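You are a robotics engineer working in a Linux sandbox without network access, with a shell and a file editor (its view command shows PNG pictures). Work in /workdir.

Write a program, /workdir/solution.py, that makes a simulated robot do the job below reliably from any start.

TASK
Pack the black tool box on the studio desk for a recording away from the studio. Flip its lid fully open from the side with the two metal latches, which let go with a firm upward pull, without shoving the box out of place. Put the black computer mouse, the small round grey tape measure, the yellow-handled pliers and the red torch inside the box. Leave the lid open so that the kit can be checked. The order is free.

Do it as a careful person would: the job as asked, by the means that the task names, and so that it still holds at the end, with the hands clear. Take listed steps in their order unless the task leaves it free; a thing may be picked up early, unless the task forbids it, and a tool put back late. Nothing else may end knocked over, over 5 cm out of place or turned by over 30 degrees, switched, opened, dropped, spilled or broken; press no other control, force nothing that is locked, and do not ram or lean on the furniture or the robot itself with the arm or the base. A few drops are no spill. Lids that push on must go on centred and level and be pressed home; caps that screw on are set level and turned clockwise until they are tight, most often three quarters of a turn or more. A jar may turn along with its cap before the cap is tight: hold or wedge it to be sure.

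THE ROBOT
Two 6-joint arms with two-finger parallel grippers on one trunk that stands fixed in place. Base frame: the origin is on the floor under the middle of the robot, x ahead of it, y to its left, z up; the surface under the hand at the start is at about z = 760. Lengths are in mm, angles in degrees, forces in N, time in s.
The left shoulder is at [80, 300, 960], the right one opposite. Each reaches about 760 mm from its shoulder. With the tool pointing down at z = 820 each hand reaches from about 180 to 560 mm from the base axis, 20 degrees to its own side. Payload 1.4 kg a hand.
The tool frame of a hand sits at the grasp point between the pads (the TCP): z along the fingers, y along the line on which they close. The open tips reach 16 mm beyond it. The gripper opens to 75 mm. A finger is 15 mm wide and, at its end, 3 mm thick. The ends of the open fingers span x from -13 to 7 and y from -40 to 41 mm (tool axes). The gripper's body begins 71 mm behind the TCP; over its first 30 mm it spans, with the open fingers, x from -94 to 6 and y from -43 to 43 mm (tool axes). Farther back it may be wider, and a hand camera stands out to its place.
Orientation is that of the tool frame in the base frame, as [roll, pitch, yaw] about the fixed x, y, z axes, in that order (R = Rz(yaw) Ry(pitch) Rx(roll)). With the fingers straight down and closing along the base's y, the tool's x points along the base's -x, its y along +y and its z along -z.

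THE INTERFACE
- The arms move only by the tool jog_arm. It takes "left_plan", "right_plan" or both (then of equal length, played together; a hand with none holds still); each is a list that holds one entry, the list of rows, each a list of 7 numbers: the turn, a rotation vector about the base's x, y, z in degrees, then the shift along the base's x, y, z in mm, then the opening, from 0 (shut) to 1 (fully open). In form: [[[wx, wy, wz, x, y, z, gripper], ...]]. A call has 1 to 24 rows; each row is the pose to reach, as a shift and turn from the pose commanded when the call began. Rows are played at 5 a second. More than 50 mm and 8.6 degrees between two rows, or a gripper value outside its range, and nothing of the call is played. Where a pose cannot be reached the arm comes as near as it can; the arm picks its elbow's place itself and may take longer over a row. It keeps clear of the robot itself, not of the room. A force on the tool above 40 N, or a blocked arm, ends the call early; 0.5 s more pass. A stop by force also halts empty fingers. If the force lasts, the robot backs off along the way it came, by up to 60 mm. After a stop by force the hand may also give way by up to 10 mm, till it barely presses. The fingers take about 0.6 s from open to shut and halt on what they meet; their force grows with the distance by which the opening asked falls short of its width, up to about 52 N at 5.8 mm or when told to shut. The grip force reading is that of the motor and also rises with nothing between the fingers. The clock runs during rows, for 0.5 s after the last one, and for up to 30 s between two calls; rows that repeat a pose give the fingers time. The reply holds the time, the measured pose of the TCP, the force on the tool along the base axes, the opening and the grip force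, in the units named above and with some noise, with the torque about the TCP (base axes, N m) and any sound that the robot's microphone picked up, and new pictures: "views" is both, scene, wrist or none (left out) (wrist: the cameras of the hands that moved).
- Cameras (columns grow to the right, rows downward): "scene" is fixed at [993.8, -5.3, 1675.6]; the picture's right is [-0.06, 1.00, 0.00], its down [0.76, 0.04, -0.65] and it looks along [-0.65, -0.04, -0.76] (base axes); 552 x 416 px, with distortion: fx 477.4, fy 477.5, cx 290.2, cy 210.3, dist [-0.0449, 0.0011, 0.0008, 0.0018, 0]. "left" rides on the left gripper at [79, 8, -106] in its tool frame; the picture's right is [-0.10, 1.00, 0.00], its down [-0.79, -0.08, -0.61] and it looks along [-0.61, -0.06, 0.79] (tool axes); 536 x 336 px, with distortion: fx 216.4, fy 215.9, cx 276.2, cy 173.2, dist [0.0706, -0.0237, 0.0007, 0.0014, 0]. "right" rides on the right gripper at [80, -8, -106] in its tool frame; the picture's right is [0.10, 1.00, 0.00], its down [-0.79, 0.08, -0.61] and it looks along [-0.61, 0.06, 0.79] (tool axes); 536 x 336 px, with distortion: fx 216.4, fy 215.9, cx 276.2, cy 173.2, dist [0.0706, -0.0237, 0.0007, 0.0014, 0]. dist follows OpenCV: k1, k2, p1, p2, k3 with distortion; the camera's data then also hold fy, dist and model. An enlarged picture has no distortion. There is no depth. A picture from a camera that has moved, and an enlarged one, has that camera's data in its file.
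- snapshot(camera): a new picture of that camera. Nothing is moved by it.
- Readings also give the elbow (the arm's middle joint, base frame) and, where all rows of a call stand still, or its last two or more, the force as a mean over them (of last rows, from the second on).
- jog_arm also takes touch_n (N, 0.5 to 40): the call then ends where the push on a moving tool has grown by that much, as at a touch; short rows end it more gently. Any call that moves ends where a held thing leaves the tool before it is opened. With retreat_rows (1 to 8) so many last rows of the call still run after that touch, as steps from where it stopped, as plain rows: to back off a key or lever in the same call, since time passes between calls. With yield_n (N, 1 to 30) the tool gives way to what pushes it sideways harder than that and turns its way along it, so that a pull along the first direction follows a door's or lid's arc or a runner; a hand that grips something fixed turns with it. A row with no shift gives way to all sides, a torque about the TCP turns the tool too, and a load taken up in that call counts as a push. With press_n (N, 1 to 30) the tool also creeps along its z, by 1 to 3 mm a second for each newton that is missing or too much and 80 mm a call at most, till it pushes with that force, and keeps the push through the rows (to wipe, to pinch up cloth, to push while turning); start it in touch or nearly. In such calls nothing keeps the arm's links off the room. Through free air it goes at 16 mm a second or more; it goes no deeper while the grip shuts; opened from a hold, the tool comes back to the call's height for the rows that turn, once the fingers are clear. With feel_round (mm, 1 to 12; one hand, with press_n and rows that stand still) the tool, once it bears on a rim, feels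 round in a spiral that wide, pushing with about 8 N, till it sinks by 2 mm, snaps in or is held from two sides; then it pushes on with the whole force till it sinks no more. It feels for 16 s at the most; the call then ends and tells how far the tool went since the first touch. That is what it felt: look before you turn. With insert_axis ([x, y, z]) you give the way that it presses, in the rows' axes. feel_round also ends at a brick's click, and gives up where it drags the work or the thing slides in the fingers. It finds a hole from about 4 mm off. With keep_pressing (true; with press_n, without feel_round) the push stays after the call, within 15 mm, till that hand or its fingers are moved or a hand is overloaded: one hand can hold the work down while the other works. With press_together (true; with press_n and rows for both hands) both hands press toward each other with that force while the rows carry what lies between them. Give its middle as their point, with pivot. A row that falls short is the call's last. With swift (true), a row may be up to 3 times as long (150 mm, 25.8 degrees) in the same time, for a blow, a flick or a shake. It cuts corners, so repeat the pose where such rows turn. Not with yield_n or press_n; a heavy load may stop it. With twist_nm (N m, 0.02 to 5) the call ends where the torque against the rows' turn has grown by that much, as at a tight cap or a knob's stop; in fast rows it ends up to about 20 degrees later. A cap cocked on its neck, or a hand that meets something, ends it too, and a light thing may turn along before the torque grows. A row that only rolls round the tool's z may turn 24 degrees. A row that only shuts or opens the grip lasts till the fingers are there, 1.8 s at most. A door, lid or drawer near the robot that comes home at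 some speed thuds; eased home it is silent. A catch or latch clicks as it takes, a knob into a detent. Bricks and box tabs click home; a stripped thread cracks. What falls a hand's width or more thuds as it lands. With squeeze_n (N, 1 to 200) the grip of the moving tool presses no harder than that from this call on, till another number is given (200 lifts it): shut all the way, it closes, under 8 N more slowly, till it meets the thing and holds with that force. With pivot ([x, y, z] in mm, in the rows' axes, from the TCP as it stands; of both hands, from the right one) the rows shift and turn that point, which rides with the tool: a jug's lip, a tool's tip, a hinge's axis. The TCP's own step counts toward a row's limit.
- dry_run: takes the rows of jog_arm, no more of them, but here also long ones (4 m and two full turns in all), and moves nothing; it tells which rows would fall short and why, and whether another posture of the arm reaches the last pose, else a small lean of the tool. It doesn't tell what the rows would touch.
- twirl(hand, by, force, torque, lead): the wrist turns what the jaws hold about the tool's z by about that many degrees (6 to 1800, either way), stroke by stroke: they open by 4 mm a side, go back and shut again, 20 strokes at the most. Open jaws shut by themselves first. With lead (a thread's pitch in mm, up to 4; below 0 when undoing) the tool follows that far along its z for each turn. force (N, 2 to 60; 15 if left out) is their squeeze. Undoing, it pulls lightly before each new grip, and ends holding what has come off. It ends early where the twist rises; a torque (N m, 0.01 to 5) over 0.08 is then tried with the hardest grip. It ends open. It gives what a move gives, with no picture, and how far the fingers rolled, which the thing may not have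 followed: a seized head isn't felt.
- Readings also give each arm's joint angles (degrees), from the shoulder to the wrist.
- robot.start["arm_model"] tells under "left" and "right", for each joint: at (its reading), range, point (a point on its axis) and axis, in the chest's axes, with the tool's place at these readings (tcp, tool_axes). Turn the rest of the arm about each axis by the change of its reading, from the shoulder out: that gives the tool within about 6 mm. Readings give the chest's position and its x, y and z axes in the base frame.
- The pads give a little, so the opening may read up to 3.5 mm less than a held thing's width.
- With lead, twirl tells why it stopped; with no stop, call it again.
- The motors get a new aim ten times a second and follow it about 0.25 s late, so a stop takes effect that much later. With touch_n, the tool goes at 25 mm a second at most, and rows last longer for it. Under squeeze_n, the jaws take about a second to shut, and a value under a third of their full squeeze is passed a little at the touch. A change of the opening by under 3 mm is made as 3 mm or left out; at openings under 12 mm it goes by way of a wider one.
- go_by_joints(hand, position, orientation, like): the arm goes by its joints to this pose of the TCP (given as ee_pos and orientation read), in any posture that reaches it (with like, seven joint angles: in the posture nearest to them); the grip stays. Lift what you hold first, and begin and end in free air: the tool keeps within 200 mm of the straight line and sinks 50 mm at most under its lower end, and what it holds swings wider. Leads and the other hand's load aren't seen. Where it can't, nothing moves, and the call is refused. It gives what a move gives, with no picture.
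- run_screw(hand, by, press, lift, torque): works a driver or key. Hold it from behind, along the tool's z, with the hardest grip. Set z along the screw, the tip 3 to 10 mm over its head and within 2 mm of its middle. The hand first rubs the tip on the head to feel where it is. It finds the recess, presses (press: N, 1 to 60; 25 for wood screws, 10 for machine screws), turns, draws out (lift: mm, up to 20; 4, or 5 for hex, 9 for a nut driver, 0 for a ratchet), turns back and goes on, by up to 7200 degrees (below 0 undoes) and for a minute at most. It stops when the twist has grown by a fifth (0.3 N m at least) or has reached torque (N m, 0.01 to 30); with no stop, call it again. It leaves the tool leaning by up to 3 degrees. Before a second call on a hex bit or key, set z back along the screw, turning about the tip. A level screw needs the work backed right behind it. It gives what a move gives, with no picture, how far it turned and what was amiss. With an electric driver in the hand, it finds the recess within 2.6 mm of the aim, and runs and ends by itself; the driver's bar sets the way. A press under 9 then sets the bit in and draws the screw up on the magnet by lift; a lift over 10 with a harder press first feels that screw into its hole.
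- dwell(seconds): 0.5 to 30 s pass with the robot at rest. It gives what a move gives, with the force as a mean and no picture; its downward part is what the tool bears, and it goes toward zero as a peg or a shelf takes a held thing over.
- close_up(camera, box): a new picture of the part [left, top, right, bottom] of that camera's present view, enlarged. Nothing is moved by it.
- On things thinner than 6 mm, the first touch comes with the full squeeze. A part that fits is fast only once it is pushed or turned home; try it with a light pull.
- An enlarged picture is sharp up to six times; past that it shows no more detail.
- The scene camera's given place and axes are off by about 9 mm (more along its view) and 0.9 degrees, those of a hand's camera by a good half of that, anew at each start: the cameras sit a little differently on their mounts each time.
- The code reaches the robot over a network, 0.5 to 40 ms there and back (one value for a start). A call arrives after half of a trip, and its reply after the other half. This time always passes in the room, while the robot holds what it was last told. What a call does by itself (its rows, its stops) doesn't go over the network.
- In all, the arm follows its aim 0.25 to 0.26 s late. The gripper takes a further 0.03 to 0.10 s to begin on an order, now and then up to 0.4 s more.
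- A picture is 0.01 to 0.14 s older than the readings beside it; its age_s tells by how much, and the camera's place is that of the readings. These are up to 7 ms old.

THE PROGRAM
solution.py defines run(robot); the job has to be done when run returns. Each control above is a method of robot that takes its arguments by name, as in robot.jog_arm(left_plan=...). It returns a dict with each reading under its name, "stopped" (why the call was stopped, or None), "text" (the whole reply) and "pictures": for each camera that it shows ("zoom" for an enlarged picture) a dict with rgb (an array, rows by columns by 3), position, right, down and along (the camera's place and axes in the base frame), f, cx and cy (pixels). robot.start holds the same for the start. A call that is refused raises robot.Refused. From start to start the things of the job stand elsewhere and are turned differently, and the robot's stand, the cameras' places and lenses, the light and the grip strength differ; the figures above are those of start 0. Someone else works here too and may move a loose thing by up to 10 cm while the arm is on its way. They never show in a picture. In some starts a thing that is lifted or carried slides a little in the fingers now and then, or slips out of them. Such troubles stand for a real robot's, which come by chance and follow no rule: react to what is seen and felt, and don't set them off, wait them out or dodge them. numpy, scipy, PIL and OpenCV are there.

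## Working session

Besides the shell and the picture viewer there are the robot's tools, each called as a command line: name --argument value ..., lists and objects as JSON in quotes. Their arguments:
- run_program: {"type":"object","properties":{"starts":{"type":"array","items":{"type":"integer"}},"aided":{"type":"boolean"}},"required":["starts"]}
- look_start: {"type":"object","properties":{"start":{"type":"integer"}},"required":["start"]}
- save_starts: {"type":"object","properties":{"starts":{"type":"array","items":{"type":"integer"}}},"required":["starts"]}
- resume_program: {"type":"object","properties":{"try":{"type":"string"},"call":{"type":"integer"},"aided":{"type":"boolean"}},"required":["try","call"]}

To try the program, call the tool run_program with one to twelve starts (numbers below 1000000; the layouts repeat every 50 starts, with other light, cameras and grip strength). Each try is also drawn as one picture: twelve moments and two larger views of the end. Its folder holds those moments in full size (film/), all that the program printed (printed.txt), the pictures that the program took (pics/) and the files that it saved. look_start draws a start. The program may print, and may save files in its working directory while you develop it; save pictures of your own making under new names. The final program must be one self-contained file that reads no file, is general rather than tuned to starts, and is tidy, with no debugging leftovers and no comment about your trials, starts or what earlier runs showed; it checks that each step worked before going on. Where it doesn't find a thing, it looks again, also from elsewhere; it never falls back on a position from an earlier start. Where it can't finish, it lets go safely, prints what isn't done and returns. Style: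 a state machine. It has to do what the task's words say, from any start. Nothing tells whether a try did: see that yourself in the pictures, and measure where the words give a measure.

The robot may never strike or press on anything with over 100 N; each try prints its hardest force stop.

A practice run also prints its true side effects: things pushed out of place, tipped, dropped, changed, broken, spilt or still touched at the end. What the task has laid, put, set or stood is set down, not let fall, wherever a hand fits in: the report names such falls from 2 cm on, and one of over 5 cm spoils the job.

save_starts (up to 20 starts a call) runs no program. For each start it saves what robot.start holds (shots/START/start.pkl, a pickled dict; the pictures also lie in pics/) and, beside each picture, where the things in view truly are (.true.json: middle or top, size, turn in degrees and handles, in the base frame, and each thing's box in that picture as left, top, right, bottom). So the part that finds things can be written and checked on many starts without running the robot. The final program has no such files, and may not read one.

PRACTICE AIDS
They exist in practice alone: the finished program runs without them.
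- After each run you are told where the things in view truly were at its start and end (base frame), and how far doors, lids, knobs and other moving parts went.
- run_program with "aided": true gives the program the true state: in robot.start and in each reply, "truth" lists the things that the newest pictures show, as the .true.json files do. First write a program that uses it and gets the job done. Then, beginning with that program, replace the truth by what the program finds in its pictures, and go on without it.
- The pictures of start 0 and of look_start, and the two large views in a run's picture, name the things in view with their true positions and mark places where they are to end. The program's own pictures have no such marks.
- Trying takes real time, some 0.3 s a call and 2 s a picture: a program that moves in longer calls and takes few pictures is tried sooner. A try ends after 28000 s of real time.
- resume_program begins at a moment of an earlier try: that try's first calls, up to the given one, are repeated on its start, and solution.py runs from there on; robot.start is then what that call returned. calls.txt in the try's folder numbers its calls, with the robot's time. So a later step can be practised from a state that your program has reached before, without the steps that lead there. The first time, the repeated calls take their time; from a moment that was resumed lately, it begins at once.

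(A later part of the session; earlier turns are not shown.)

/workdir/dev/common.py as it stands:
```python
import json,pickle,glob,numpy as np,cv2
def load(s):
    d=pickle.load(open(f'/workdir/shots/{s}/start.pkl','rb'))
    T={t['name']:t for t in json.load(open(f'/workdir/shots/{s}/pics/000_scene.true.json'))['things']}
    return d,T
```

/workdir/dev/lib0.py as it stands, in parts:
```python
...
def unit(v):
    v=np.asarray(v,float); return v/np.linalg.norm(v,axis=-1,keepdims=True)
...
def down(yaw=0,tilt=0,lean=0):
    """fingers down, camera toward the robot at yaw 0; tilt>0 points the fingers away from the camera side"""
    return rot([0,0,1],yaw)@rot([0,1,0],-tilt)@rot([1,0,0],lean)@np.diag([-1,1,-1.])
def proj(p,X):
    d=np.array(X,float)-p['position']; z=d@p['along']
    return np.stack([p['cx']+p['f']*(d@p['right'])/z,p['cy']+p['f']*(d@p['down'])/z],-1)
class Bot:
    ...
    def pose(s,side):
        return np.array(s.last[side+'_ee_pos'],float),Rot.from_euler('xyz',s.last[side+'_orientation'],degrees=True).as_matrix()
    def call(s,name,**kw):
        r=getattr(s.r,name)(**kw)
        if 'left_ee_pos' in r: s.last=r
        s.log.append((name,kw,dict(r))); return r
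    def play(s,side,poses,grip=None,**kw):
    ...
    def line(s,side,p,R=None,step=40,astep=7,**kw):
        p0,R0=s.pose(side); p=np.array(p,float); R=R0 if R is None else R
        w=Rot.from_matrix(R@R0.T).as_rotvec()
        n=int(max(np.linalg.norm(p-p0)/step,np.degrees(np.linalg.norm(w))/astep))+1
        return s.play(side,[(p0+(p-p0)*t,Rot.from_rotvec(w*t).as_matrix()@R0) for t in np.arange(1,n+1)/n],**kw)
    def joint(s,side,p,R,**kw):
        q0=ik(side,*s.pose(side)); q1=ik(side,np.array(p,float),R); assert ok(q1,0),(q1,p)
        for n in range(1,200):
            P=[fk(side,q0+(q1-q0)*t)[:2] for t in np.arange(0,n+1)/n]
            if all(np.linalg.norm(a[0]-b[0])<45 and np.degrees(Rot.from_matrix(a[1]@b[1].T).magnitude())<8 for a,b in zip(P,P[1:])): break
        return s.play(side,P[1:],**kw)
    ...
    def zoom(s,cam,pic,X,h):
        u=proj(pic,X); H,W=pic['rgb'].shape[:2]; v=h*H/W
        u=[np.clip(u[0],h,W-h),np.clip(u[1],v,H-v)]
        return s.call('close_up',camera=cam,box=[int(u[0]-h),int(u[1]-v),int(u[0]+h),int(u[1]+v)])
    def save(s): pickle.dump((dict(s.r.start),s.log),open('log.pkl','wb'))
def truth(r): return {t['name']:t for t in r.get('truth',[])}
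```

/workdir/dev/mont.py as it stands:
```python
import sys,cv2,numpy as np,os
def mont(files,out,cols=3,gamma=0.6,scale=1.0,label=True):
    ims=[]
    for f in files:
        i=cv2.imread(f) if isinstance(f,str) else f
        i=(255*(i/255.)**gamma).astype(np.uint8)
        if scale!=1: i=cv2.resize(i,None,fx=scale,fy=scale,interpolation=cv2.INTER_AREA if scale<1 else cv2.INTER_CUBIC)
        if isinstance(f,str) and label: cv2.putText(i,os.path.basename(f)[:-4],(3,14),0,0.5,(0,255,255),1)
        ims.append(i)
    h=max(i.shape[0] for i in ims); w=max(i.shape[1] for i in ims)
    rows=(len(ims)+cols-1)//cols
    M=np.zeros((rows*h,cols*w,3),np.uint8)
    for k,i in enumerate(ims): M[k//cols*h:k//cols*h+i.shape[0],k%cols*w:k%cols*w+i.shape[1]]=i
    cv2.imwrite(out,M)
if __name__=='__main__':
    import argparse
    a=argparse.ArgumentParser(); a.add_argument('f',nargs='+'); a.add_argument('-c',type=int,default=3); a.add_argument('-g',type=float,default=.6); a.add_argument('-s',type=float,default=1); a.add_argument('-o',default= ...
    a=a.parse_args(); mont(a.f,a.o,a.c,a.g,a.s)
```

run_program --starts '[40]' --aided true

```text
start 40: the program ran to its end; ended at 25 s after 24 calls; force stops 0; side effects: tool box lid is still touched; picture: runs/010_start40/film.png
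truly, at the start (base frame, mm): tool box lid middle [509.0, 60.0, 927.0], turned to -0.0 degrees (shut 0.0, open 105.0); computer mouse middle [570.0, -240.0, 779.0], turned -1.0 degrees; tool box middle [510.0, 60.0, 821.0], turned -90.0 degrees; tape measure middle [335.0, 205.0, 793.0], turned -14.0 degrees; pliers middle [389.0, -395.0, 768.0], turned 54.0 degrees; torch middle [323.0, -24.0, 782.0], turned 70.0 degrees; tumbler middle [540.0, -460.0, 806.0], turned -90.0 degrees; notepad middle [430.0, 480.0, 764.0], turned -90.0 degrees; mug middle [570.0, -580.0, 807.0], turned -30.0 degrees; controller record key middle [720.0, -234.0, 794.0], slid to -0.0 (shut 0.0, open 3.0); controller arm key middle [720.0, -200.0, 794.0], slid to -0.0 (shut 0.0, open 3.0); water bottle middle [640.0, 440.0, 866.0], turned -90.0 degrees; transport controller middle [760.0, -320.0, 775.0], turned -90.0 degrees
truly, at the end (base frame, mm): tool box lid middle [527.0, 60.0, 927.0], turned to -0.0 degrees (shut 0.0, open 105.0); computer mouse middle [570.0, -240.0, 779.0], turned -1.0 degrees; tool box middle [528.0, 60.0, 822.0], turned -89.0 degrees; tape measure middle [335.0, 205.0, 793.0], turned -14.0 degrees; pliers middle [389.0, -395.0, 768.0], turned 54.0 degrees; torch middle [323.0, -24.0, 782.0], turned 70.0 degrees; notepad middle [430.0, 480.0, 764.0], turned -90.0 degrees; water bottle middle [640.0, 440.0, 866.0], turned -90.0 degrees; lid middle [640.0, 440.0, 970.0], turned -90.0 degrees; interface speaker pair key middle [802.0, 87.0, 814.0], slid to -0.0 (shut 0.0, open 3.0); interface mute key middle [799.0, 122.0, 814.0], slid to -0.0 (shut 0.0, open 3.0); controller arm key middle [720.0, -200.0, 794.0], slid to -0.0 (shut 0.0, open 3.0); audio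 interface middle [840.0, 50.0, 785.0], turned -85.0 degrees
truly, parts that move: tool box lid turns from 0 (shut) to 105 (open) degrees: -0 at the start, -0 to -0 on the way, -0 at the end; controller record key slides from 0 (shut) to 3 (open) mm: -0 at the start, -0 to -0 on the way, -0 at the end; controller arm key slides from 0 (shut) to 3 (open) mm: -0 at the start, -0 to -0 on the way, -0 at the end; interface speaker pair key slides from 0 (shut) to 3 (open) mm: -0 at the start, -0 to -0 on the way, -0 at the end; interface mute key slides from 0 (shut) to 3 (open) mm: -0 at the start, -0 to -0 on the way, -0 at the end
 tip [ 364.9   32.1 1070.7] F [-1.9, -5.9, -1.8] lid -0.0 box [510.0, 60.0, 821.0] -90.0 0 []
 tip [382.8  55.8 868.6] F [-0.4, -0.2, -0.7] lid -0.0 box [510.0, 60.0, 821.0] -90.0 0 []
in tip [386.5  53.7 868.2] F [-2.0, -2.4, 0.7] lid -0.0 box [510.0, 60.0, 821.0] -90.0 0 []
in tip [391.3  53.7 869.6] F [-1.8, -3.5, 2.4] lid -0.0 box [510.0, 60.0, 822.0] -90.0 0 []
in tip [391.7  55.6 866.8] F [-4.5, -3.5, 1.9] lid -0.0 box [510.0, 60.0, 822.0] -90.0 0 []
in tip [392.4  57.9 864.8] F [-4.7, -2.6, 0.3] lid -0.0 box [510.0, 60.0, 822.0] -90.0 0 []
in tip [393.5  59.9 862.3] F [-6.1, -3.7, 0.8] lid -0.0 box [511.0, 60.0, 822.0] -90.0 0 []
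in tip [398.6  59.7 861.9] F [-6.9, -2.0, 2.9] lid -0.0 box [516.0, 60.0, 822.0] -90.0 0 []
in tip [402.8  57.9 862. ] F [-5.9, -3.4, 0.2] lid -0.0 box [520.0, 60.0, 822.0] -90.0 0 []
in tip [406.4  58.4 860.2] F [-6.1, -2.8, 1.6] lid -0.0 box [523.0, 60.0, 822.0] -90.0 0 []
in tip [409.7  58.8 859.9] F [-6.6, -1.9, 1.4] lid -0.0 box [526.0, 60.0, 822.0] -90.0 0 []
up tip [409.8  57.7 858.4] F [-5.4, -0.1, -1.9] lid -0.0 box [526.0, 60.0, 822.0] -90.0 0 []
up tip [409.9  57.  861.5] F [-2.8, 0.4, -2.6] lid -0.0 box [526.0, 60.0, 822.0] -90.0 0 []
up tip [410.1  56.8 866.4] F [-4.0, 1.9, -4.1] lid -0.0 box [526.0, 60.0, 822.0] -90.0 0 []
up tip [409.9  56.6 873. ] F [-4.9, -0.5, -4.6] lid -0.0 box [527.0, 60.0, 822.0] -90.0 0 []
up tip [410.3  57.  877.4] F [-4.9, -0.6, -3.1] lid -0.0 box [527.0, 60.0, 822.0] -89.0 0 []
up tip [410.2  56.9 885.6] F [-5.8, -1.2, -2.9] lid -0.0 box [528.0, 60.0, 822.0] -89.0 0 []
up tip [410.4  56.8 889. ] F [-5.2, -0.3, -3.1] lid -0.0 box [528.0, 60.0, 822.0] -89.0 0 []
up tip [410.2  56.7 896.3] F [-2.1, 3.3, -4.9] lid -0.0 box [528.0, 60.0, 822.0] -89.0 0 []
up tip [410.3  56.2 899.7] F [-4.5, 0.2, -4.0] lid -0.0 box [528.0, 60.0, 822.0] -89.0 0 []
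up tip [410.4  54.1 900.1] F [-0.6, 4.0, -7.1] lid -0.0 box [528.0, 60.0, 822.0] -89.0 0 []
```

```bash
cd /workdir; ls runs/010_start40/pics | grep -v json | tr '\n' ' '; python3 dev/mont.py $(ls runs/010_start40/pics/*_right.png | sed -n '2p;4p;6p;8,10p') -c 3 -g 0.45
```

```text
000_left.png 000_right.png 000_scene.png 006_right.png 007_right.png 012_right.png 016_right.png 017_right.png 020_right.png 022_right.png 024_right.png 027_right.png 
```

View /workdir/view/v.png

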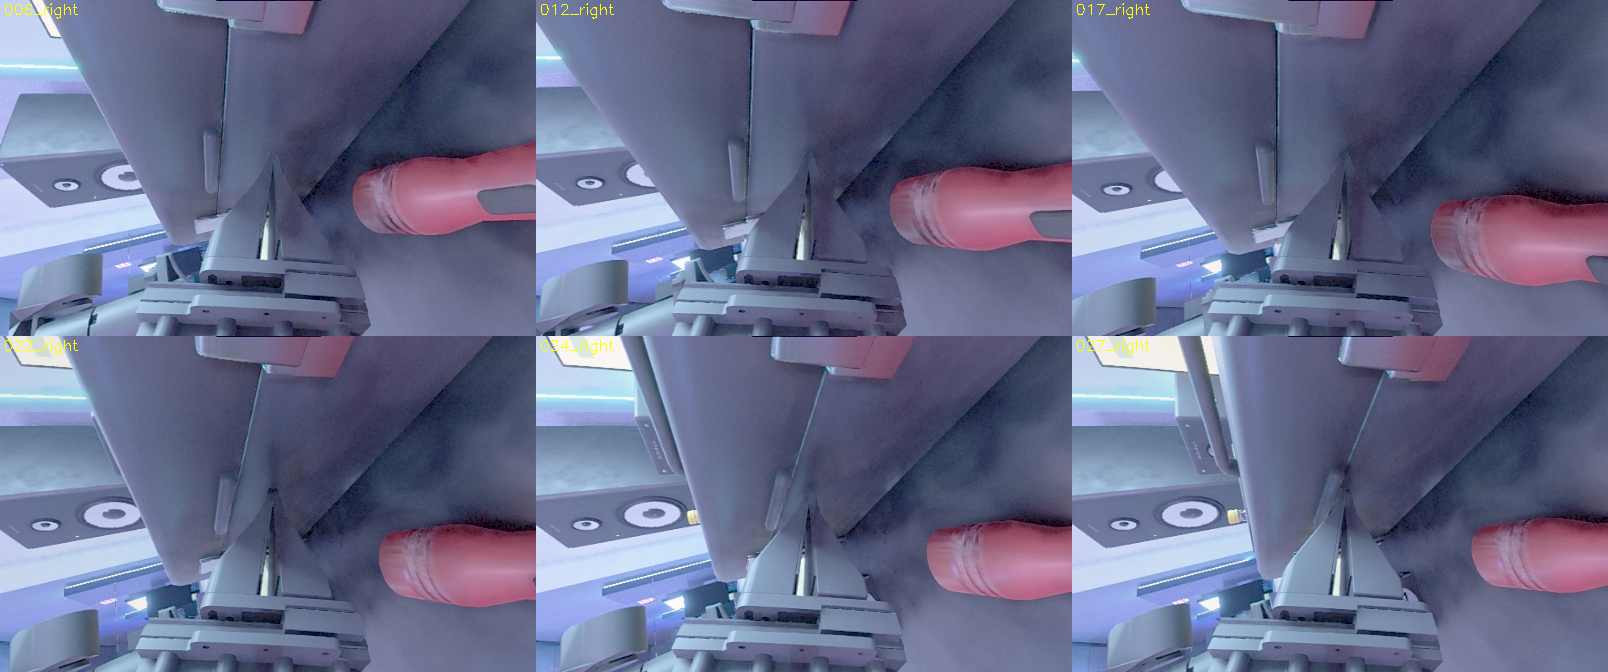

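```bash
cd /workdir; cat dev/lib0.py > solution.py; cat >> solution.py <<'E'
def run(robot):
    b=Bot(robot); T=truth(robot.start); S='right'; b.grip[S]=0
    def tr(tag=''):
        r=b.last; t=truth(r); print(tag,'tip',b.pose(S)[0]+b.pose(S)[1][:,2]*16,'F',r[S+'_force'],'lid',t['tool box lid']['now'],'box',t['tool box']['centre'],t['tool box']['yaw'],t['tool box']['tilt'],[l for l in r['text'].split('\n') if 'sound' in l or 'hear' in l])
    try:
        for i in range(12):
            p,_=b.pose(S)
            b.play(S,[(p+[0,0,2.5],b.pose(S)[1]),(p+[0.5,0,5],b.pose(S)[1])],views='wrist' if i%2==0 else 'none');  tr('up')
    finally: b.save()
E
```

```text
(no output)
```

resume_program --try "runs/010_start40" --call 24 --aided true

```text
start 40: the program ran to its end; ended at 36 s after 12 calls; force stops 0; side effects: none; picture: runs/011_start40/film.png
truly, at the start (base frame, mm): tool box lid middle [509.0, 60.0, 927.0], turned to -0.0 degrees (shut 0.0, open 105.0); computer mouse middle [570.0, -240.0, 779.0], turned -1.0 degrees; tool box middle [510.0, 60.0, 821.0], turned -90.0 degrees; tape measure middle [335.0, 205.0, 793.0], turned -14.0 degrees; pliers middle [389.0, -395.0, 768.0], turned 54.0 degrees; torch middle [323.0, -24.0, 782.0], turned 70.0 degrees; tumbler middle [540.0, -460.0, 806.0], turned -90.0 degrees; notepad middle [430.0, 480.0, 764.0], turned -90.0 degrees; mug middle [570.0, -580.0, 807.0], turned -30.0 degrees; controller record key middle [720.0, -234.0, 794.0], slid to -0.0 (shut 0.0, open 3.0); controller arm key middle [720.0, -200.0, 794.0], slid to -0.0 (shut 0.0, open 3.0); water bottle middle [640.0, 440.0, 866.0], turned -90.0 degrees; transport controller middle [760.0, -320.0, 775.0], turned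 -90.0 degrees
truly, at the end (base frame, mm): tool box lid middle [530.0, 58.0, 927.0], turned to -0.0 degrees (shut 0.0, open 105.0); computer mouse middle [570.0, -240.0, 779.0], turned -1.0 degrees; tool box middle [531.0, 59.0, 822.0], turned -89.0 degrees; tape measure middle [335.0, 205.0, 793.0], turned -14.0 degrees; pliers middle [389.0, -395.0, 768.0], turned 54.0 degrees; torch middle [323.0, -24.0, 782.0], turned 70.0 degrees; notepad middle [430.0, 480.0, 764.0], turned -90.0 degrees; water bottle middle [640.0, 440.0, 866.0], turned -90.0 degrees; lid middle [640.0, 440.0, 970.0], turned -90.0 degrees; interface speaker pair key middle [802.0, 87.0, 814.0], slid to -0.0 (shut 0.0, open 3.0); interface mute key middle [799.0, 122.0, 814.0], slid to -0.0 (shut 0.0, open 3.0); controller arm key middle [720.0, -200.0, 794.0], slid to -0.0 (shut 0.0, open 3.0)
truly, parts that move: tool box lid turns from 0 (shut) to 105 (open) degrees: -0 at the start, -0 to 0.1 on the way, -0 at the end; controller record key slides from 0 (shut) to 3 (open) mm: -0 at the start, -0 to -0 on the way, -0 at the end; controller arm key slides from 0 (shut) to 3 (open) mm: -0 at the start, -0 to -0 on the way, -0 at the end; interface speaker pair key slides from 0 (shut) to 3 (open) mm: -0 at the start, -0 to -0 on the way, -0 at the end; interface mute key slides from 0 (shut) to 3 (open) mm: -0 at the start, -0 to -0 on the way, -0 at the end; interface monitor knob turns from 0 (shut) to 270 (open) degrees: 67.5 at the start, 67.5 to 67.5 on the way, 67.5 at the end
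up tip [410.4  54.3 900.1] F [-0.8, 1.5, -6.5] lid 0.0 box [528.0, 60.0, 822.0] -89.0 0 []
up tip [410.2  54.4 901. ] F [-0.5, 1.5, -7.3] lid 0.0 box [528.0, 60.0, 822.0] -89.0 0 []
up tip [409.8  54.1 901.4] F [-1.1, 1.5, -8.1] lid 0.1 box [528.0, 60.0, 822.0] -89.0 0 []
up tip [409.7  54.1 902.1] F [-2.3, 2.5, -8.2] lid 0.1 box [528.0, 60.0, 822.0] -89.0 0 []
up tip [409.5  53.5 903. ] F [-1.7, 1.2, -8.8] lid 0.1 box [528.0, 60.0, 822.0] -89.0 0 []
up tip [408.3  52.9 904.1] F [0.2, 3.5, -10.3] lid 0.1 box [528.0, 59.0, 822.0] -89.0 0 []
up tip [408.2  52.6 904.9] F [-1.0, 1.9, -10.5] lid 0.1 box [528.0, 59.0, 822.0] -89.0 0 []
up tip [417.7  56.5 946.7] F [-2.3, -1.0, -1.3] lid -0.0 box [531.0, 58.0, 822.0] -89.0 0 []
up tip [418.7  57.4 956.7] F [-1.5, -0.1, -2.0] lid -0.0 box [531.0, 58.0, 822.0] -89.0 0 []
up tip [422.9  54.2 963.8] F [-0.9, 0.1, -2.3] lid -0.0 box [531.0, 59.0, 822.0] -89.0 0 []
up tip [424.9  55.5 972.6] F [0.8, -1.0, -2.8] lid -0.0 box [531.0, 59.0, 822.0] -89.0 0 []
up tip [425.5  55.3 977.3] F [0.8, -0.2, -3.0] lid -0.0 box [531.0, 59.0, 822.0] -89.0 0 []
```

```bash
cd /workdir; cat dev/lib0.py > solution.py; cat >> solution.py <<'E'
def run(robot):
    b=Bot(robot); T=truth(robot.start); S='left'; sc=robot.start['pictures']['scene']
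    def tr(tag=''):
        r=b.last; t=truth(r); print(tag,'tcp',b.pose(S)[0],r[S+'_orientation'],'F',r[S+'_force'],r[S+'_gripper_width'],'lid',t['tool box lid']['now'],'box',t['tool box']['centre'],t['tool box']['yaw'],t['tool box']['tilt'],[l for l in r['text'].split('\n') if 'sound' in l or 'hear' in l])
    try:
        b.line(S,[306,300,1000])
        b.joint(S,[400,300,1060],down(0,30))
        R=down(-90,40)
        b.joint(S,[450,200,1030],R,grip=0.8)
        b.line(S,[500,105,990],R,views='wrist'); tr()
        b.line(S,[509,90,965],R,views='wrist'); tr()
        for i in range(8):
            b.play(S,[(b.pose(S)[0]+[0,0,-4],b.pose(S)[1])]); tr('dn')
        b.zoom('scene',sc,b.pose(S)[0],70)
        b.play(S,[b.pose(S)],grip=0,views='wrist'); tr('shut')
        for i in range(16):
            p,_=b.pose(S)
            b.play(S,[(p+[0,0,5],b.pose(S)[1]),(p+[0.5,0,10],b.pose(S)[1])],views='scene' if i%4==3 else 'none');  tr('up')
    finally: b.save()
E
```

```text
(no output)
```

run_program --starts '[40]' --aided true

```text
start 40: the program crashed; ended at 2 s after 2 calls; force stops 0; side effects: none; picture: runs/012_start40/film.png
truly, at the start (base frame, mm): tool box lid middle [509.0, 60.0, 927.0], turned to -0.0 degrees (shut 0.0, open 105.0); computer mouse middle [570.0, -240.0, 779.0], turned -1.0 degrees; tool box middle [510.0, 60.0, 821.0], turned -90.0 degrees; tape measure middle [335.0, 205.0, 793.0], turned -14.0 degrees; pliers middle [389.0, -395.0, 768.0], turned 54.0 degrees; torch middle [323.0, -24.0, 782.0], turned 70.0 degrees; tumbler middle [540.0, -460.0, 806.0], turned -90.0 degrees; notepad middle [430.0, 480.0, 764.0], turned -90.0 degrees; mug middle [570.0, -580.0, 807.0], turned -30.0 degrees; controller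 record key middle [720.0, -234.0, 794.0], slid to -0.0 (shut 0.0, open 3.0); controller arm key middle [720.0, -200.0, 794.0], slid to -0.0 (shut 0.0, open 3.0); water bottle middle [640.0, 440.0, 866.0], turned -90.0 degrees; transport controller middle [760.0, -320.0, 775.0], turned -90.0 degrees
truly, at the end (base frame, mm): tool box lid middle [509.0, 60.0, 927.0], turned to -0.0 degrees (shut 0.0, open 105.0); computer mouse middle [570.0, -240.0, 779.0], turned -1.0 degrees; tool box middle [510.0, 60.0, 821.0], turned -90.0 degrees; tape measure middle [335.0, 205.0, 793.0], turned -14.0 degrees; pliers middle [389.0, -395.0, 768.0], turned 54.0 degrees; torch middle [323.0, -24.0, 782.0], turned 70.0 degrees; tumbler middle [540.0, -460.0, 806.0], turned -90.0 degrees; mug middle [570.0, -580.0, 807.0], turned -30.0 degrees; controller record key middle [720.0, -234.0, 794.0], slid to -0.0 (shut 0.0, open 3.0); notepad middle [430.0, 480.0, 764.0], turned -90.0 degrees; controller arm key middle [720.0, -200.0, 794.0], slid to -0.0 (shut 0.0, open 3.0); water bottle middle [640.0, 440.0, 866.0], turned -90.0 degrees; transport controller middle [760.0, -320.0, 775.0], turned -90.0 degrees
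truly, parts that move: tool box lid turns from 0 (shut) to 105 (open) degrees: -0 at the start, -0 to -0 on the way, -0 at the end; controller record key slides from 0 (shut) to 3 (open) mm: -0 at the start, -0 to -0 on the way, -0 at the end; controller arm key slides from 0 (shut) to 3 (open) mm: -0 at the start, -0 to -0 on the way, -0 at the end
Traceback (most recent call last):
  File "solution.py", line 85, in run
    b.joint(S,[450,200,1030],R,grip=0.8)
    ~~~~~~~^^^^^^^^^^^^^^^^^^^^^^^^^^^^^
  File "solution.py", line 64, in joint
    q0=ik(side,*s.pose(side)); q1=ik(side,np.array(p,float),R); assert ok(q1,0),(q1,p)
                                                                       ~~^^^^^^
AssertionError: (array([ -3.9,  27.8,  60.7,  88.1, -39.9,  84.9]), [450, 200, 1030])
```

```bash
cd /workdir; cat > dev/fake.py <<'E'
import sys,runpy,pickle,json,numpy as np,os,io,contextlib
from scipy.spatial.transform import Rotation as Rot
class Fake:
    class Refused(Exception): pass
    def __init__(s,n):
        s.start=pickle.load(open(f'/workdir/shots/{n}/start.pkl','rb'))
        s.start['truth']=json.load(open(f'/workdir/shots/{n}/pics/000_scene.true.json'))['things']; s.s=dict(s.start)
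    def __getattr__(s,name):
        def f(**kw):
            s.s=dict(s.s)
            for side in('left','right'):
                if side+'_plan' in kw:
                    w=np.array(kw[side+'_plan'][0][-1])
                    s.s[side+'_ee_pos']=list(np.array(s.s[side+'_ee_pos'])+w[3:6])
                    s.s[side+'_orientation']=list((Rot.from_rotvec(w[:3],degrees=True)*Rot.from_euler('xyz',s.s[side+'_orientation'],degrees=True)).as_euler('xyz',degrees=True))
                    s.s[side+'_gripper_width']=75*w[6]
            return s.s
        return f
if __name__=='__main__':
    g=runpy.run_path('/workdir/solution.py'); os.chdir('/tmp')
    with contextlib.redirect_stdout(io.StringIO()): g['run'](Fake(int(sys.argv[1])))
    print('fake ok')
E
sed -i 's/b.joint(S,\[450,200,1030\],R,grip=0.8)/b.joint(S,[440,200,1015],R,grip=0.8)/' solution.py; python3 dev/fake.py 40
```

```text
fake ok
```

run_program --starts '[40]' --aided true

```text
start 40: the program ran to its end; ended at 29 s after 31 calls; force stops 0; side effects: tool box lid is still touched; picture: runs/013_start40/film.png
truly, at the start (base frame, mm): tool box lid middle [509.0, 60.0, 927.0], turned to -0.0 degrees (shut 0.0, open 105.0); computer mouse middle [570.0, -240.0, 779.0], turned -1.0 degrees; tool box middle [510.0, 60.0, 821.0], turned -90.0 degrees; tape measure middle [335.0, 205.0, 793.0], turned -14.0 degrees; pliers middle [389.0, -395.0, 768.0], turned 54.0 degrees; torch middle [323.0, -24.0, 782.0], turned 70.0 degrees; tumbler middle [540.0, -460.0, 806.0], turned -90.0 degrees; notepad middle [430.0, 480.0, 764.0], turned -90.0 degrees; mug middle [570.0, -580.0, 807.0], turned -30.0 degrees; controller record key middle [720.0, -234.0, 794.0], slid to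 -0.0 (shut 0.0, open 3.0); controller arm key middle [720.0, -200.0, 794.0], slid to -0.0 (shut 0.0, open 3.0); water bottle middle [640.0, 440.0, 866.0], turned -90.0 degrees; transport controller middle [760.0, -320.0, 775.0], turned -90.0 degrees
truly, at the end (base frame, mm): tool box lid middle [491.0, 68.0, 948.0], turned to 9.3 degrees (shut 0.0, open 105.0); computer mouse middle [570.0, -240.0, 779.0], turned -1.0 degrees; tool box middle [489.0, 67.0, 826.0], turned -83.0 degrees; tape measure middle [335.0, 205.0, 793.0], turned -14.0 degrees; pliers middle [389.0, -395.0, 768.0], turned 54.0 degrees; torch middle [323.0, -24.0, 782.0], turned 70.0 degrees; tumbler middle [540.0, -460.0, 806.0], turned -90.0 degrees; mug middle [570.0, -580.0, 807.0], turned -30.0 degrees; controller record key middle [720.0, -234.0, 794.0], slid to -0.0 (shut 0.0, open 3.0); interface mute key middle [799.0, 122.0, 814.0], slid to -0.0 (shut 0.0, open 3.0); controller arm key middle [720.0, -200.0, 794.0], slid to -0.0 (shut 0.0, open 3.0); interface speaker pair key middle [802.0, 87.0, 814.0], slid to -0.0 (shut 0.0, open 3.0); transport controller middle [760.0, -320.0, 775.0], turned -90.0 degrees; water bottle middle [640.0, 440.0, 866.0], turned -90.0 degrees; interface monitor knob middle [844.0, 5.0, 821.0], turned to 67.5 degrees (shut 0.0, open 270.0); audio interface middle [840.0, 50.0, 785.0], turned -85.0 degrees
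truly, parts that move: tool box lid turns from 0 (shut) to 105 (open) degrees: -0 at the start, -0 to 9.3 on the way, 9.3 at the end; controller record key slides from 0 (shut) to 3 (open) mm: -0 at the start, -0 to -0 on the way, -0 at the end; controller arm key slides from 0 (shut) to 3 (open) mm: -0 at the start, -0 to -0 on the way, -0 at the end; interface mute key slides from 0 (shut) to 3 (open) mm: -0 at the start, -0 to -0 on the way, -0 at the end; interface speaker pair key slides from 0 (shut) to 3 (open) mm: -0 at the start, -0 to -0 on the way, -0 at the end; controller track knob turns from 0 (shut) to 270 (open) degrees: 0 at the start, 0 to 0 on the way, 0 at the end; interface monitor knob turns from 0 (shut) to 270 (open) degrees: 67.5 at the start, 67.5 to 67.5 on the way, 67.5 at the end
id -0.0 box [510.0, 60.0, 822.0] -90.0 0 []
dn tcp [511.   91.9 957.6] [178.5, 40.3, 89.0] F [5.7, -0.2, 8.4] 59.7 lid -0.0 box [510.0, 60.0, 822.0] -90.0 0 []
dn tcp [510.7  91.7 957.5] [178.1, 40.6, 88.9] F [4.6, 1.1, 9.1] 60.0 lid -0.0 box [510.0, 60.0, 822.0] -90.0 0 []
dn tcp [510.7  91.8 957.3] [178.1, 41.0, 88.9] F [4.1, 0.3, 9.5] 60.0 lid -0.0 box [510.0, 60.0, 822.0] -90.0 0 []
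dn tcp [510.8  91.9 956.8] [178.0, 41.5, 89.1] F [0.0, 3.3, 10.1] 60.0 lid -0.0 box [510.0, 60.0, 822.0] -90.0 0 []
shut tcp [513.2  91.9 957. ] [177.0, 41.8, 87.9] F [1.9, 4.3, 9.4] 22.8 lid -0.0 box [510.0, 60.0, 822.0] -90.0 0 []
up tcp [513.3  92.  957.4] [177.3, 41.6, 87.6] F [-8.1, 4.5, 0.5] 22.8 lid -0.0 box [510.0, 60.0, 822.0] -90.0 0 []
up tcp [513.5  91.8 958. ] [178.1, 41.0, 87.7] F [-7.0, 3.4, -0.9] 22.4 lid -0.0 box [510.0, 60.0, 822.0] -90.0 0 []
up tcp [513.5  91.8 958.5] [178.8, 40.4, 87.8] F [-5.9, 2.9, -3.4] 22.4 lid -0.0 box [510.0, 60.0, 822.0] -90.0 0 []
up tcp [513.5  91.7 959. ] [179.7, 39.5, 87.9] F [-9.6, 3.7, -6.9] 22.4 lid 0.0 box [510.0, 60.0, 822.0] -90.0 0 []
up tcp [513.9  93.1 959.5] [-179.6, 38.6, 88.1] F [-9.5, 1.9, -8.8] 22.0 lid 0.0 box [510.0, 60.0, 822.0] -90.0 0 []
up tcp [515.   93.  960.4] [-178.5, 37.4, 88.6] F [-8.8, 2.6, -11.9] 22.0 lid 0.1 box [510.0, 59.0, 822.0] -89.0 0 []
up tcp [516.5  92.8 961.8] [-177.6, 37.1, 89.2] F [-7.1, 1.9, -12.6] 22.0 lid 0.2 box [510.0, 59.0, 823.0] -89.0 1 []
up tcp [516.7  93.  963.2] [-177.0, 36.9, 90.0] F [-1.7, 0.2, -12.3] 22.0 lid 0.2 box [509.0, 59.0, 823.0] -88.0 1 []
up tcp [516.3  92.9 963.3] [-177.1, 36.9, 90.0] F [1.3, 0.1, -10.7] 22.0 lid 0.2 box [509.0, 59.0, 823.0] -88.0 1 []
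up tcp [510.7  95.  967.5] [-175.2, 36.4, 92.8] F [6.2, -0.9, -6.8] 22.0 lid 3.6 box [503.0, 61.0, 822.0] -86.0 0 []
up tcp [509.2  95.7 969.2] [-174.6, 36.3, 93.6] F [8.0, -2.3, -7.6] 21.7 lid 4.3 box [501.0, 62.0, 822.0] -86.0 0 []
up tcp [508.2  96.3 969.8] [-174.1, 36.2, 94.2] F [3.1, -1.3, -9.6] 21.7 lid 4.8 box [499.0, 62.0, 822.0] -85.0 0 []
up tcp [505.8  98.2 971.7] [-173.4, 36.0, 95.3] F [7.3, -1.4, -10.7] 21.7 lid 5.6 box [496.0, 64.0, 822.0] -84.0 0 []
up tcp [502.8  99.2 974.3] [-172.9, 35.8, 96.1] F [7.0, -1.1, -10.3] 21.7 lid 6.8 box [493.0, 65.0, 822.0] -84.0 1 []
up tcp [499.8 100.3 978.8] [-172.6, 35.7, 96.6] F [11.2, -2.4, -6.5] 21.7 lid 8.2 box [491.0, 66.0, 824.0] -83.0 2 []
up tcp [496.9 100.8 982. ] [-172.5, 35.7, 96.9] F [-7.5, 2.2, -14.7] 21.7 lid 9.3 box [489.0, 67.0, 826.0] -83.0 2 []
```

```bash
cd /workdir; cat dev/lib0.py > solution.py; cat >> solution.py <<'E'
def run(robot):
    b=Bot(robot); T=truth(robot.start); S='left'; b.grip[S]=0
    def tr(tag=''):
        r=b.last; t=truth(r); print(tag,'tcp',b.pose(S)[0],r[S+'_orientation'],'F',r[S+'_force'],r[S+'_gripper_width'],'lid',t['tool box lid']['now'],'box',t['tool box']['centre'],t['tool box']['yaw'],t['tool box']['tilt'],[l for l in r['text'].split('\n') if 'sound' in l or 'hear' in l])
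    try:
        b.play(S,[b.pose(S)]*2,squeeze_n=12); tr('soft')
        for i in range(7):
            p,_=b.pose(S)
            b.play(S,[(p+[3,0,1.5],b.pose(S)[1]),(p+[8,-1,3],b.pose(S)[1])],views='wrist' if i%4==3 else 'none');  tr('up')
        b.call('snapshot',camera='scene')
        b.play(S,[b.pose(S)]*2,grip=0.7,views='both'); tr('open')
        b.call('dwell',seconds=2); tr()
    finally: b.save()
E
```

```text
(no output)
```

resume_program --try "runs/013_start40" --call 31 --aided true

```text
start 40: the program ran to its end; ended at 40 s after 11 calls; force stops 0; side effects: none; picture: runs/014_start40/film.png
truly, at the start (base frame, mm): tool box lid middle [509.0, 60.0, 927.0], turned to -0.0 degrees (shut 0.0, open 105.0); computer mouse middle [570.0, -240.0, 779.0], turned -1.0 degrees; tool box middle [510.0, 60.0, 821.0], turned -90.0 degrees; tape measure middle [335.0, 205.0, 793.0], turned -14.0 degrees; pliers middle [389.0, -395.0, 768.0], turned 54.0 degrees; torch middle [323.0, -24.0, 782.0], turned 70.0 degrees; tumbler middle [540.0, -460.0, 806.0], turned -90.0 degrees; notepad middle [430.0, 480.0, 764.0], turned -90.0 degrees; mug middle [570.0, -580.0, 807.0], turned -30.0 degrees; controller record key middle [720.0, -234.0, 794.0], slid to -0.0 (shut 0.0, open 3.0); controller arm key middle [720.0, -200.0, 794.0], slid to -0.0 (shut 0.0, open 3.0); water bottle middle [640.0, 440.0, 866.0], turned -90.0 degrees; transport controller middle [760.0, -320.0, 775.0], turned -90.0 degrees
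truly, at the end (base frame, mm): tool box lid middle [482.0, 68.0, 931.0], turned to 2.0 degrees (shut 0.0, open 105.0); computer mouse middle [570.0, -240.0, 779.0], turned -1.0 degrees; tool box middle [482.0, 68.0, 822.0], turned -83.0 degrees; pliers middle [389.0, -395.0, 768.0], turned 54.0 degrees; torch middle [323.0, -24.0, 782.0], turned 70.0 degrees; tumbler middle [540.0, -460.0, 806.0], turned -90.0 degrees; mug middle [570.0, -580.0, 807.0], turned -30.0 degrees; controller stop key middle [720.0, -302.0, 794.0], slid to -0.0 (shut 0.0, open 3.0); controller undo key middle [720.0, -336.0, 794.0], slid to -0.0 (shut 0.0, open 3.0); controller play key middle [720.0, -268.0, 794.0], slid to -0.0 (shut 0.0, open 3.0); controller bounce key middle [720.0, -370.0, 794.0], slid to -0.0 (shut 0.0, open 3.0); controller record key middle [720.0, -234.0, 794.0], slid to -0.0 (shut 0.0, open 3.0); controller arm key middle [720.0, -200.0, 794.0], slid to -0.0 (shut 0.0, open 3.0); interface mute key middle [799.0, 122.0, 814.0], slid to -0.0 (shut 0.0, open 3.0); interface speaker pair key middle [802.0, 87.0, 814.0], slid to -0.0 (shut 0.0, open 3.0); transport controller middle [760.0, -320.0, 775.0], turned -90.0 degrees
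truly, parts that move: tool box lid turns from 0 (shut) to 105 (open) degrees: -0 at the start, -0 to 23.5 on the way, 2 at the end; controller record key slides from 0 (shut) to 3 (open) mm: -0 at the start, -0 to -0 on the way, -0 at the end; controller arm key slides from 0 (shut) to 3 (open) mm: -0 at the start, -0 to -0 on the way, -0 at the end; interface mute key slides from 0 (shut) to 3 (open) mm: -0 at the start, -0 to -0 on the way, -0 at the end; interface speaker pair key slides from 0 (shut) to 3 (open) mm: -0 at the start, -0 to -0 on the way, -0 at the end; interface monitor knob turns from 0 (shut) to 270 (open) degrees: 67.5 at the start, 67.5 to 67.5 on the way, 67.5 at the end; controller track knob turns from 0 (shut) to 270 (open) degrees: 0 at the start, 0 to 0 on the way, 0 at the end; controller stop key slides from 0 (shut) to 3 (open) mm: -0 at the start, -0 to -0 on the way, -0 at the end
soft tcp [505.2 101.6 988. ] [-175.8, 35.7, 95.1] F [1.6, 0.7, -10.2] 22.4 lid 13.7 box [489.0, 68.0, 823.0] -83.0 1 []
up tcp [511.6 102.4 994.6] [-178.2, 36.2, 93.8] F [6.2, -0.5, -8.2] 22.4 lid 18.5 box [486.0, 68.0, 822.0] -83.0 0 []
up tcp [513.  103.  996.8] [-178.6, 36.1, 93.6] F [-8.8, 1.6, -12.1] 22.0 lid 20.2 box [483.0, 68.0, 822.0] -83.0 0 []
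up tcp [512.6 103.3 996.7] [-179.0, 36.3, 93.5] F [2.9, -0.5, -7.5] 22.0 lid 20.0 box [483.0, 68.0, 822.0] -83.0 0 []
up tcp [514.5 103.4 999.5] [-179.5, 36.3, 93.3] F [-1.3, 0.6, -9.9] 22.0 lid 21.9 box [482.0, 68.0, 822.0] -83.0 0 []
up tcp [ 516.2  103.6 1000.5] [-179.6, 36.3, 93.3] F [-2.4, 1.3, -10.0] 22.0 lid 22.8 box [482.0, 68.0, 822.0] -83.0 0 []
up tcp [ 516.4  103.9 1000.6] [-179.7, 36.4, 93.2] F [3.2, 0.0, -6.3] 22.0 lid 22.8 box [482.0, 68.0, 822.0] -83.0 0 []
up tcp [ 517.5  104.4 1001.5] [-179.8, 36.4, 93.3] F [-6.0, 1.5, -10.7] 22.0 lid 23.5 box [482.0, 68.0, 822.0] -83.0 0 []
open tcp [ 517.5   95.9 1019.8] [178.0, 39.8, 91.4] F [1.7, 0.5, -1.7] 52.1 lid 2.0 box [482.0, 68.0, 822.0] -83.0 0 []
 tcp [ 517.6   95.8 1020.2] [177.9, 39.8, 91.4] F [1.4, 0.1, -1.5] 52.1 lid 2.0 box [482.0, 68.0, 822.0] -83.0 0 []
```

```bash
cd /workdir
cd dev; python3 -c "
from common import *; from lib0 import *
from mont import mont
ims=[]
for s in (5,21,8,1):
    d,T=load(s); p=d['pictures']['scene']; im=(255*(p['rgb'][:,:,::-1]/255.)**.5).astype(np.uint8).copy()
    K=np.array([[p['f'],0,p['cx']],[0,p['fy'],p['cy']],[0,0,1]]); im=cv2.undistort(im,K,p['dist']); im=cv2.resize(im,None,fx=1.5,fy=1.5)
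    def L(a,b,c=(0,255,0)):
        u=((proj(p,[a,b])+.5)*1.5-.5).astype(int); cv2.line(im,tuple(u[0]),tuple(u[1]),c,1)
    x0,x1,y,z0,z1=-80,160,370,850,893
    for z in (z0,z1):
        L([x0,-y,z],[x1,-y,z]);L([x1,-y,z],[x1,y,z]);L([x1,y,z],[x0,y,z]);L([x0,y,z],[x0,-y,z])
    L([0,0,z1],[0,0,1300],(0,0,255))
    ims.append(im)
mont(ims,'../view/v.png',2,1)
"
```

```text
(no output)
```

View /workdir/view/v.png

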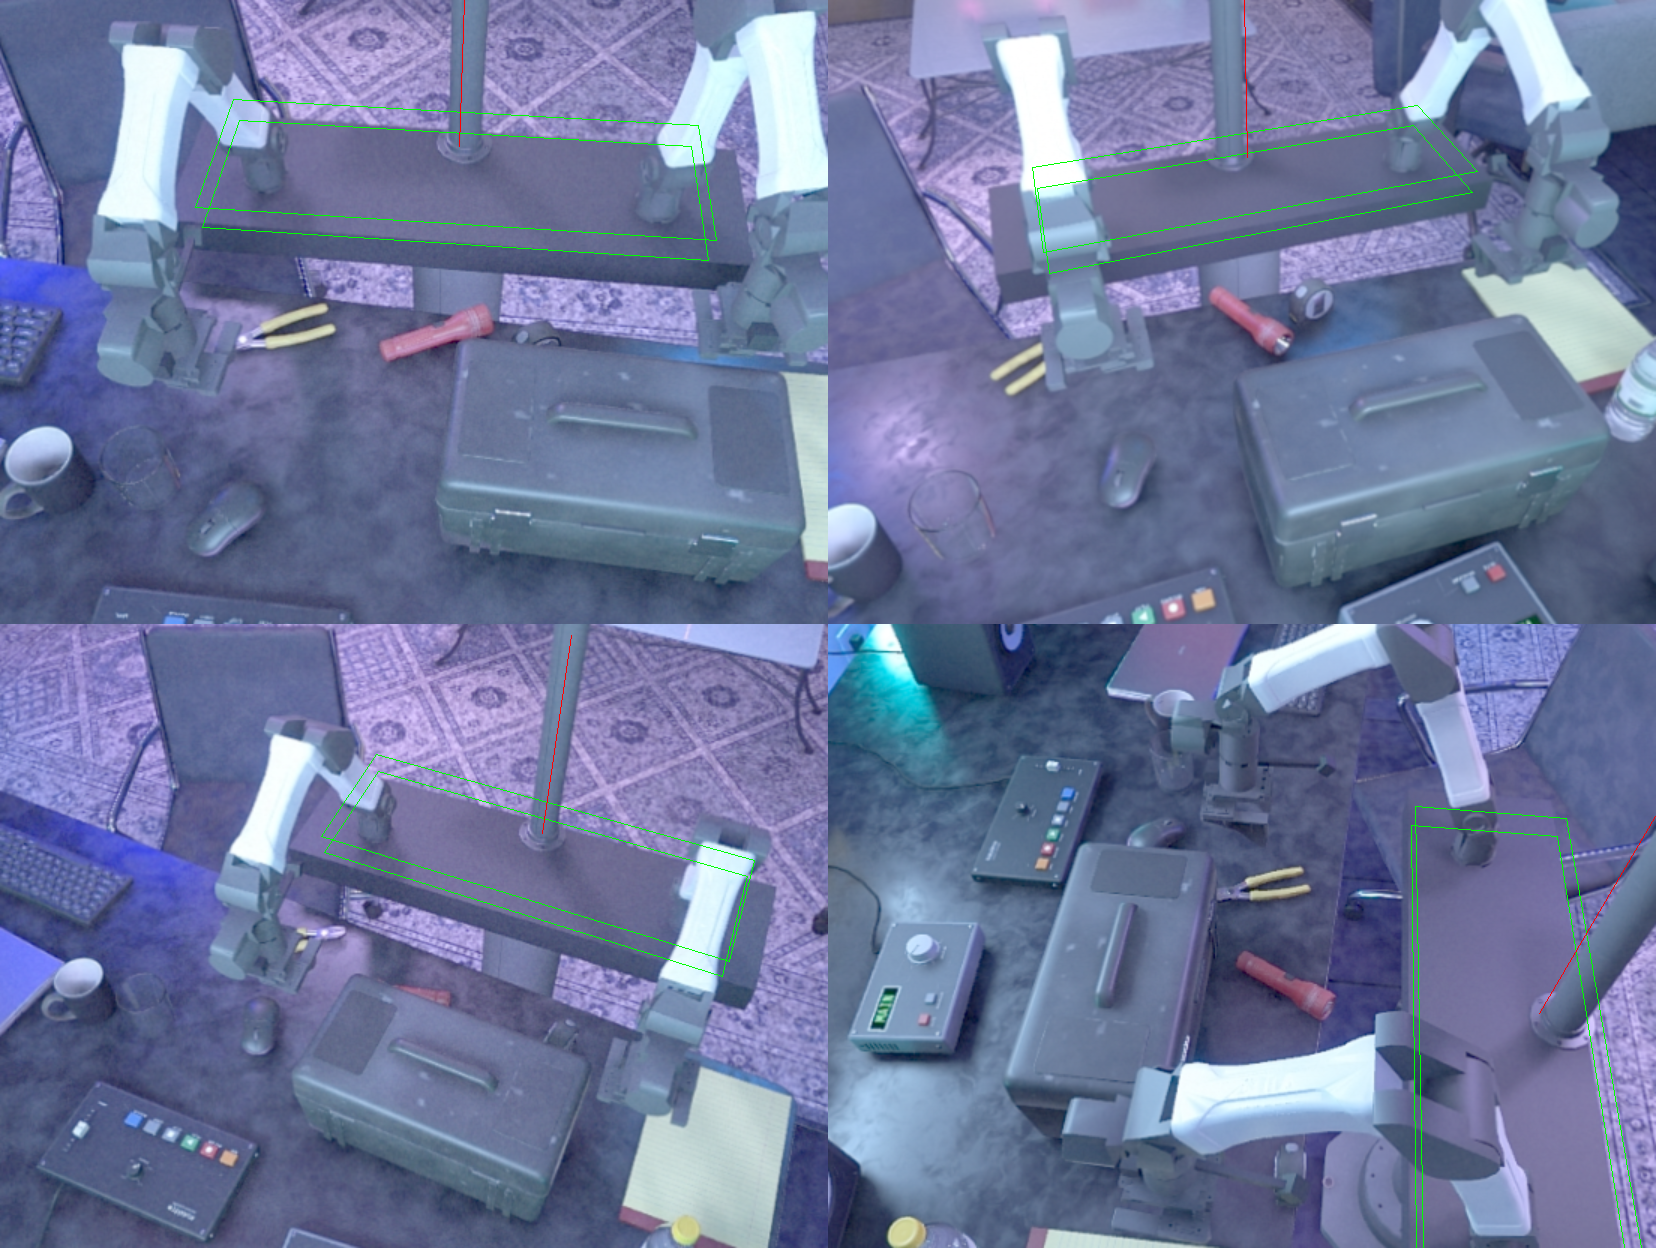

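```bash
cd /workdir/dev; python3 -c "
from common import *; from lib0 import *
from scipy.ndimage import map_coordinates as mc
G=[]
for s in range(50):
    d,T=load(s); p=d['pictures']['scene']; K=np.array([[p['f'],0,p['cx']],[0,p['fy'],p['cy']],[0,0,1]])
    im=cv2.undistort(p['rgb'],K,p['dist']).astype(np.float32); g=np.log(cv2.GaussianBlur(im.mean(2),(0,0),2.0)+8)
    G.append((p,cv2.Sobel(g,-1,1,0),cv2.Sobel(g,-1,0,1)))
def sc(a,b):
    t=0
    for p,gx,gy in G:
        u=proj(p,np.linspace(a,b,30)); d=unit(u[-1]-u[0]); v=mc(gx,u[:,::-1].T,order=1)*d[1]-mc(gy,u[:,::-1].T,order=1)*d[0]
        t+=min(abs(np.median(v)),.3)
    return t
for name,f,A,B in [('front',lambda x,z:([x,-200,z],[x,200,z]),range(140,201,10),range(780,901,10)),('side',lambda y,z:([-40,-y,z],[150,-y,z]),range(390,451,10),range(840,901,10))]:
    print(name,list(B))
    for a in A: print(a,np.array([sc(*map(np.array,f(a,b))) for b in B]))
"
```

```text
front [780, 790, 800, 810, 820, 830, 840, 850, 860, 870, 880, 890, 900]
140 [5.9 5.7 5.8 5.6 6.1 5.6 4.9 4.3 4.  2.6 2.  1.8 2.2]
150 [6.5 6.4 5.9 6.2 5.8 5.9 6.4 6.  5.5 4.9 3.7 3.  2.4]
160 [6.3 6.8 7.1 7.  7.3 7.3 7.2 7.4 7.3 6.9 6.  4.1 2.9]
170 [5.4 6.4 7.8 7.1 8.2 8.  7.7 8.  7.9 7.8 7.3 5.4 4. ]
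180 [4.6 5.4 6.4 7.6 7.8 8.1 8.7 7.7 7.2 6.  5.6 6.  5.5]
190 [4.7 5.1 5.2 5.9 7.  8.1 7.9 7.5 7.  6.7 6.1 5.8 5.2]
200 [4.2 4.3 5.2 6.  5.8 6.3 6.3 6.6 7.1 7.  6.8 6.  5.6]
side [840, 850, 860, 870, 880, 890, 900]
390 [2.6 2.3 2.2 2.3 2.8 3.7 3.6]
400 [2.4 2.3 2.1 2.6 3.3 3.6 3.5]
410 [1.9 1.7 2.6 3.4 3.9 3.8 2.3]
420 [2.6 3.1 3.7 4.  4.  3.5 3.2]
430 [4.4 4.9 5.4 5.9 5.3 4.5 4.5]
440 [4.4 5.  5.9 5.9 5.4 5.6 5. ]
450 [5.3 6.2 6.4 5.2 5.5 5.2 4.4]
```

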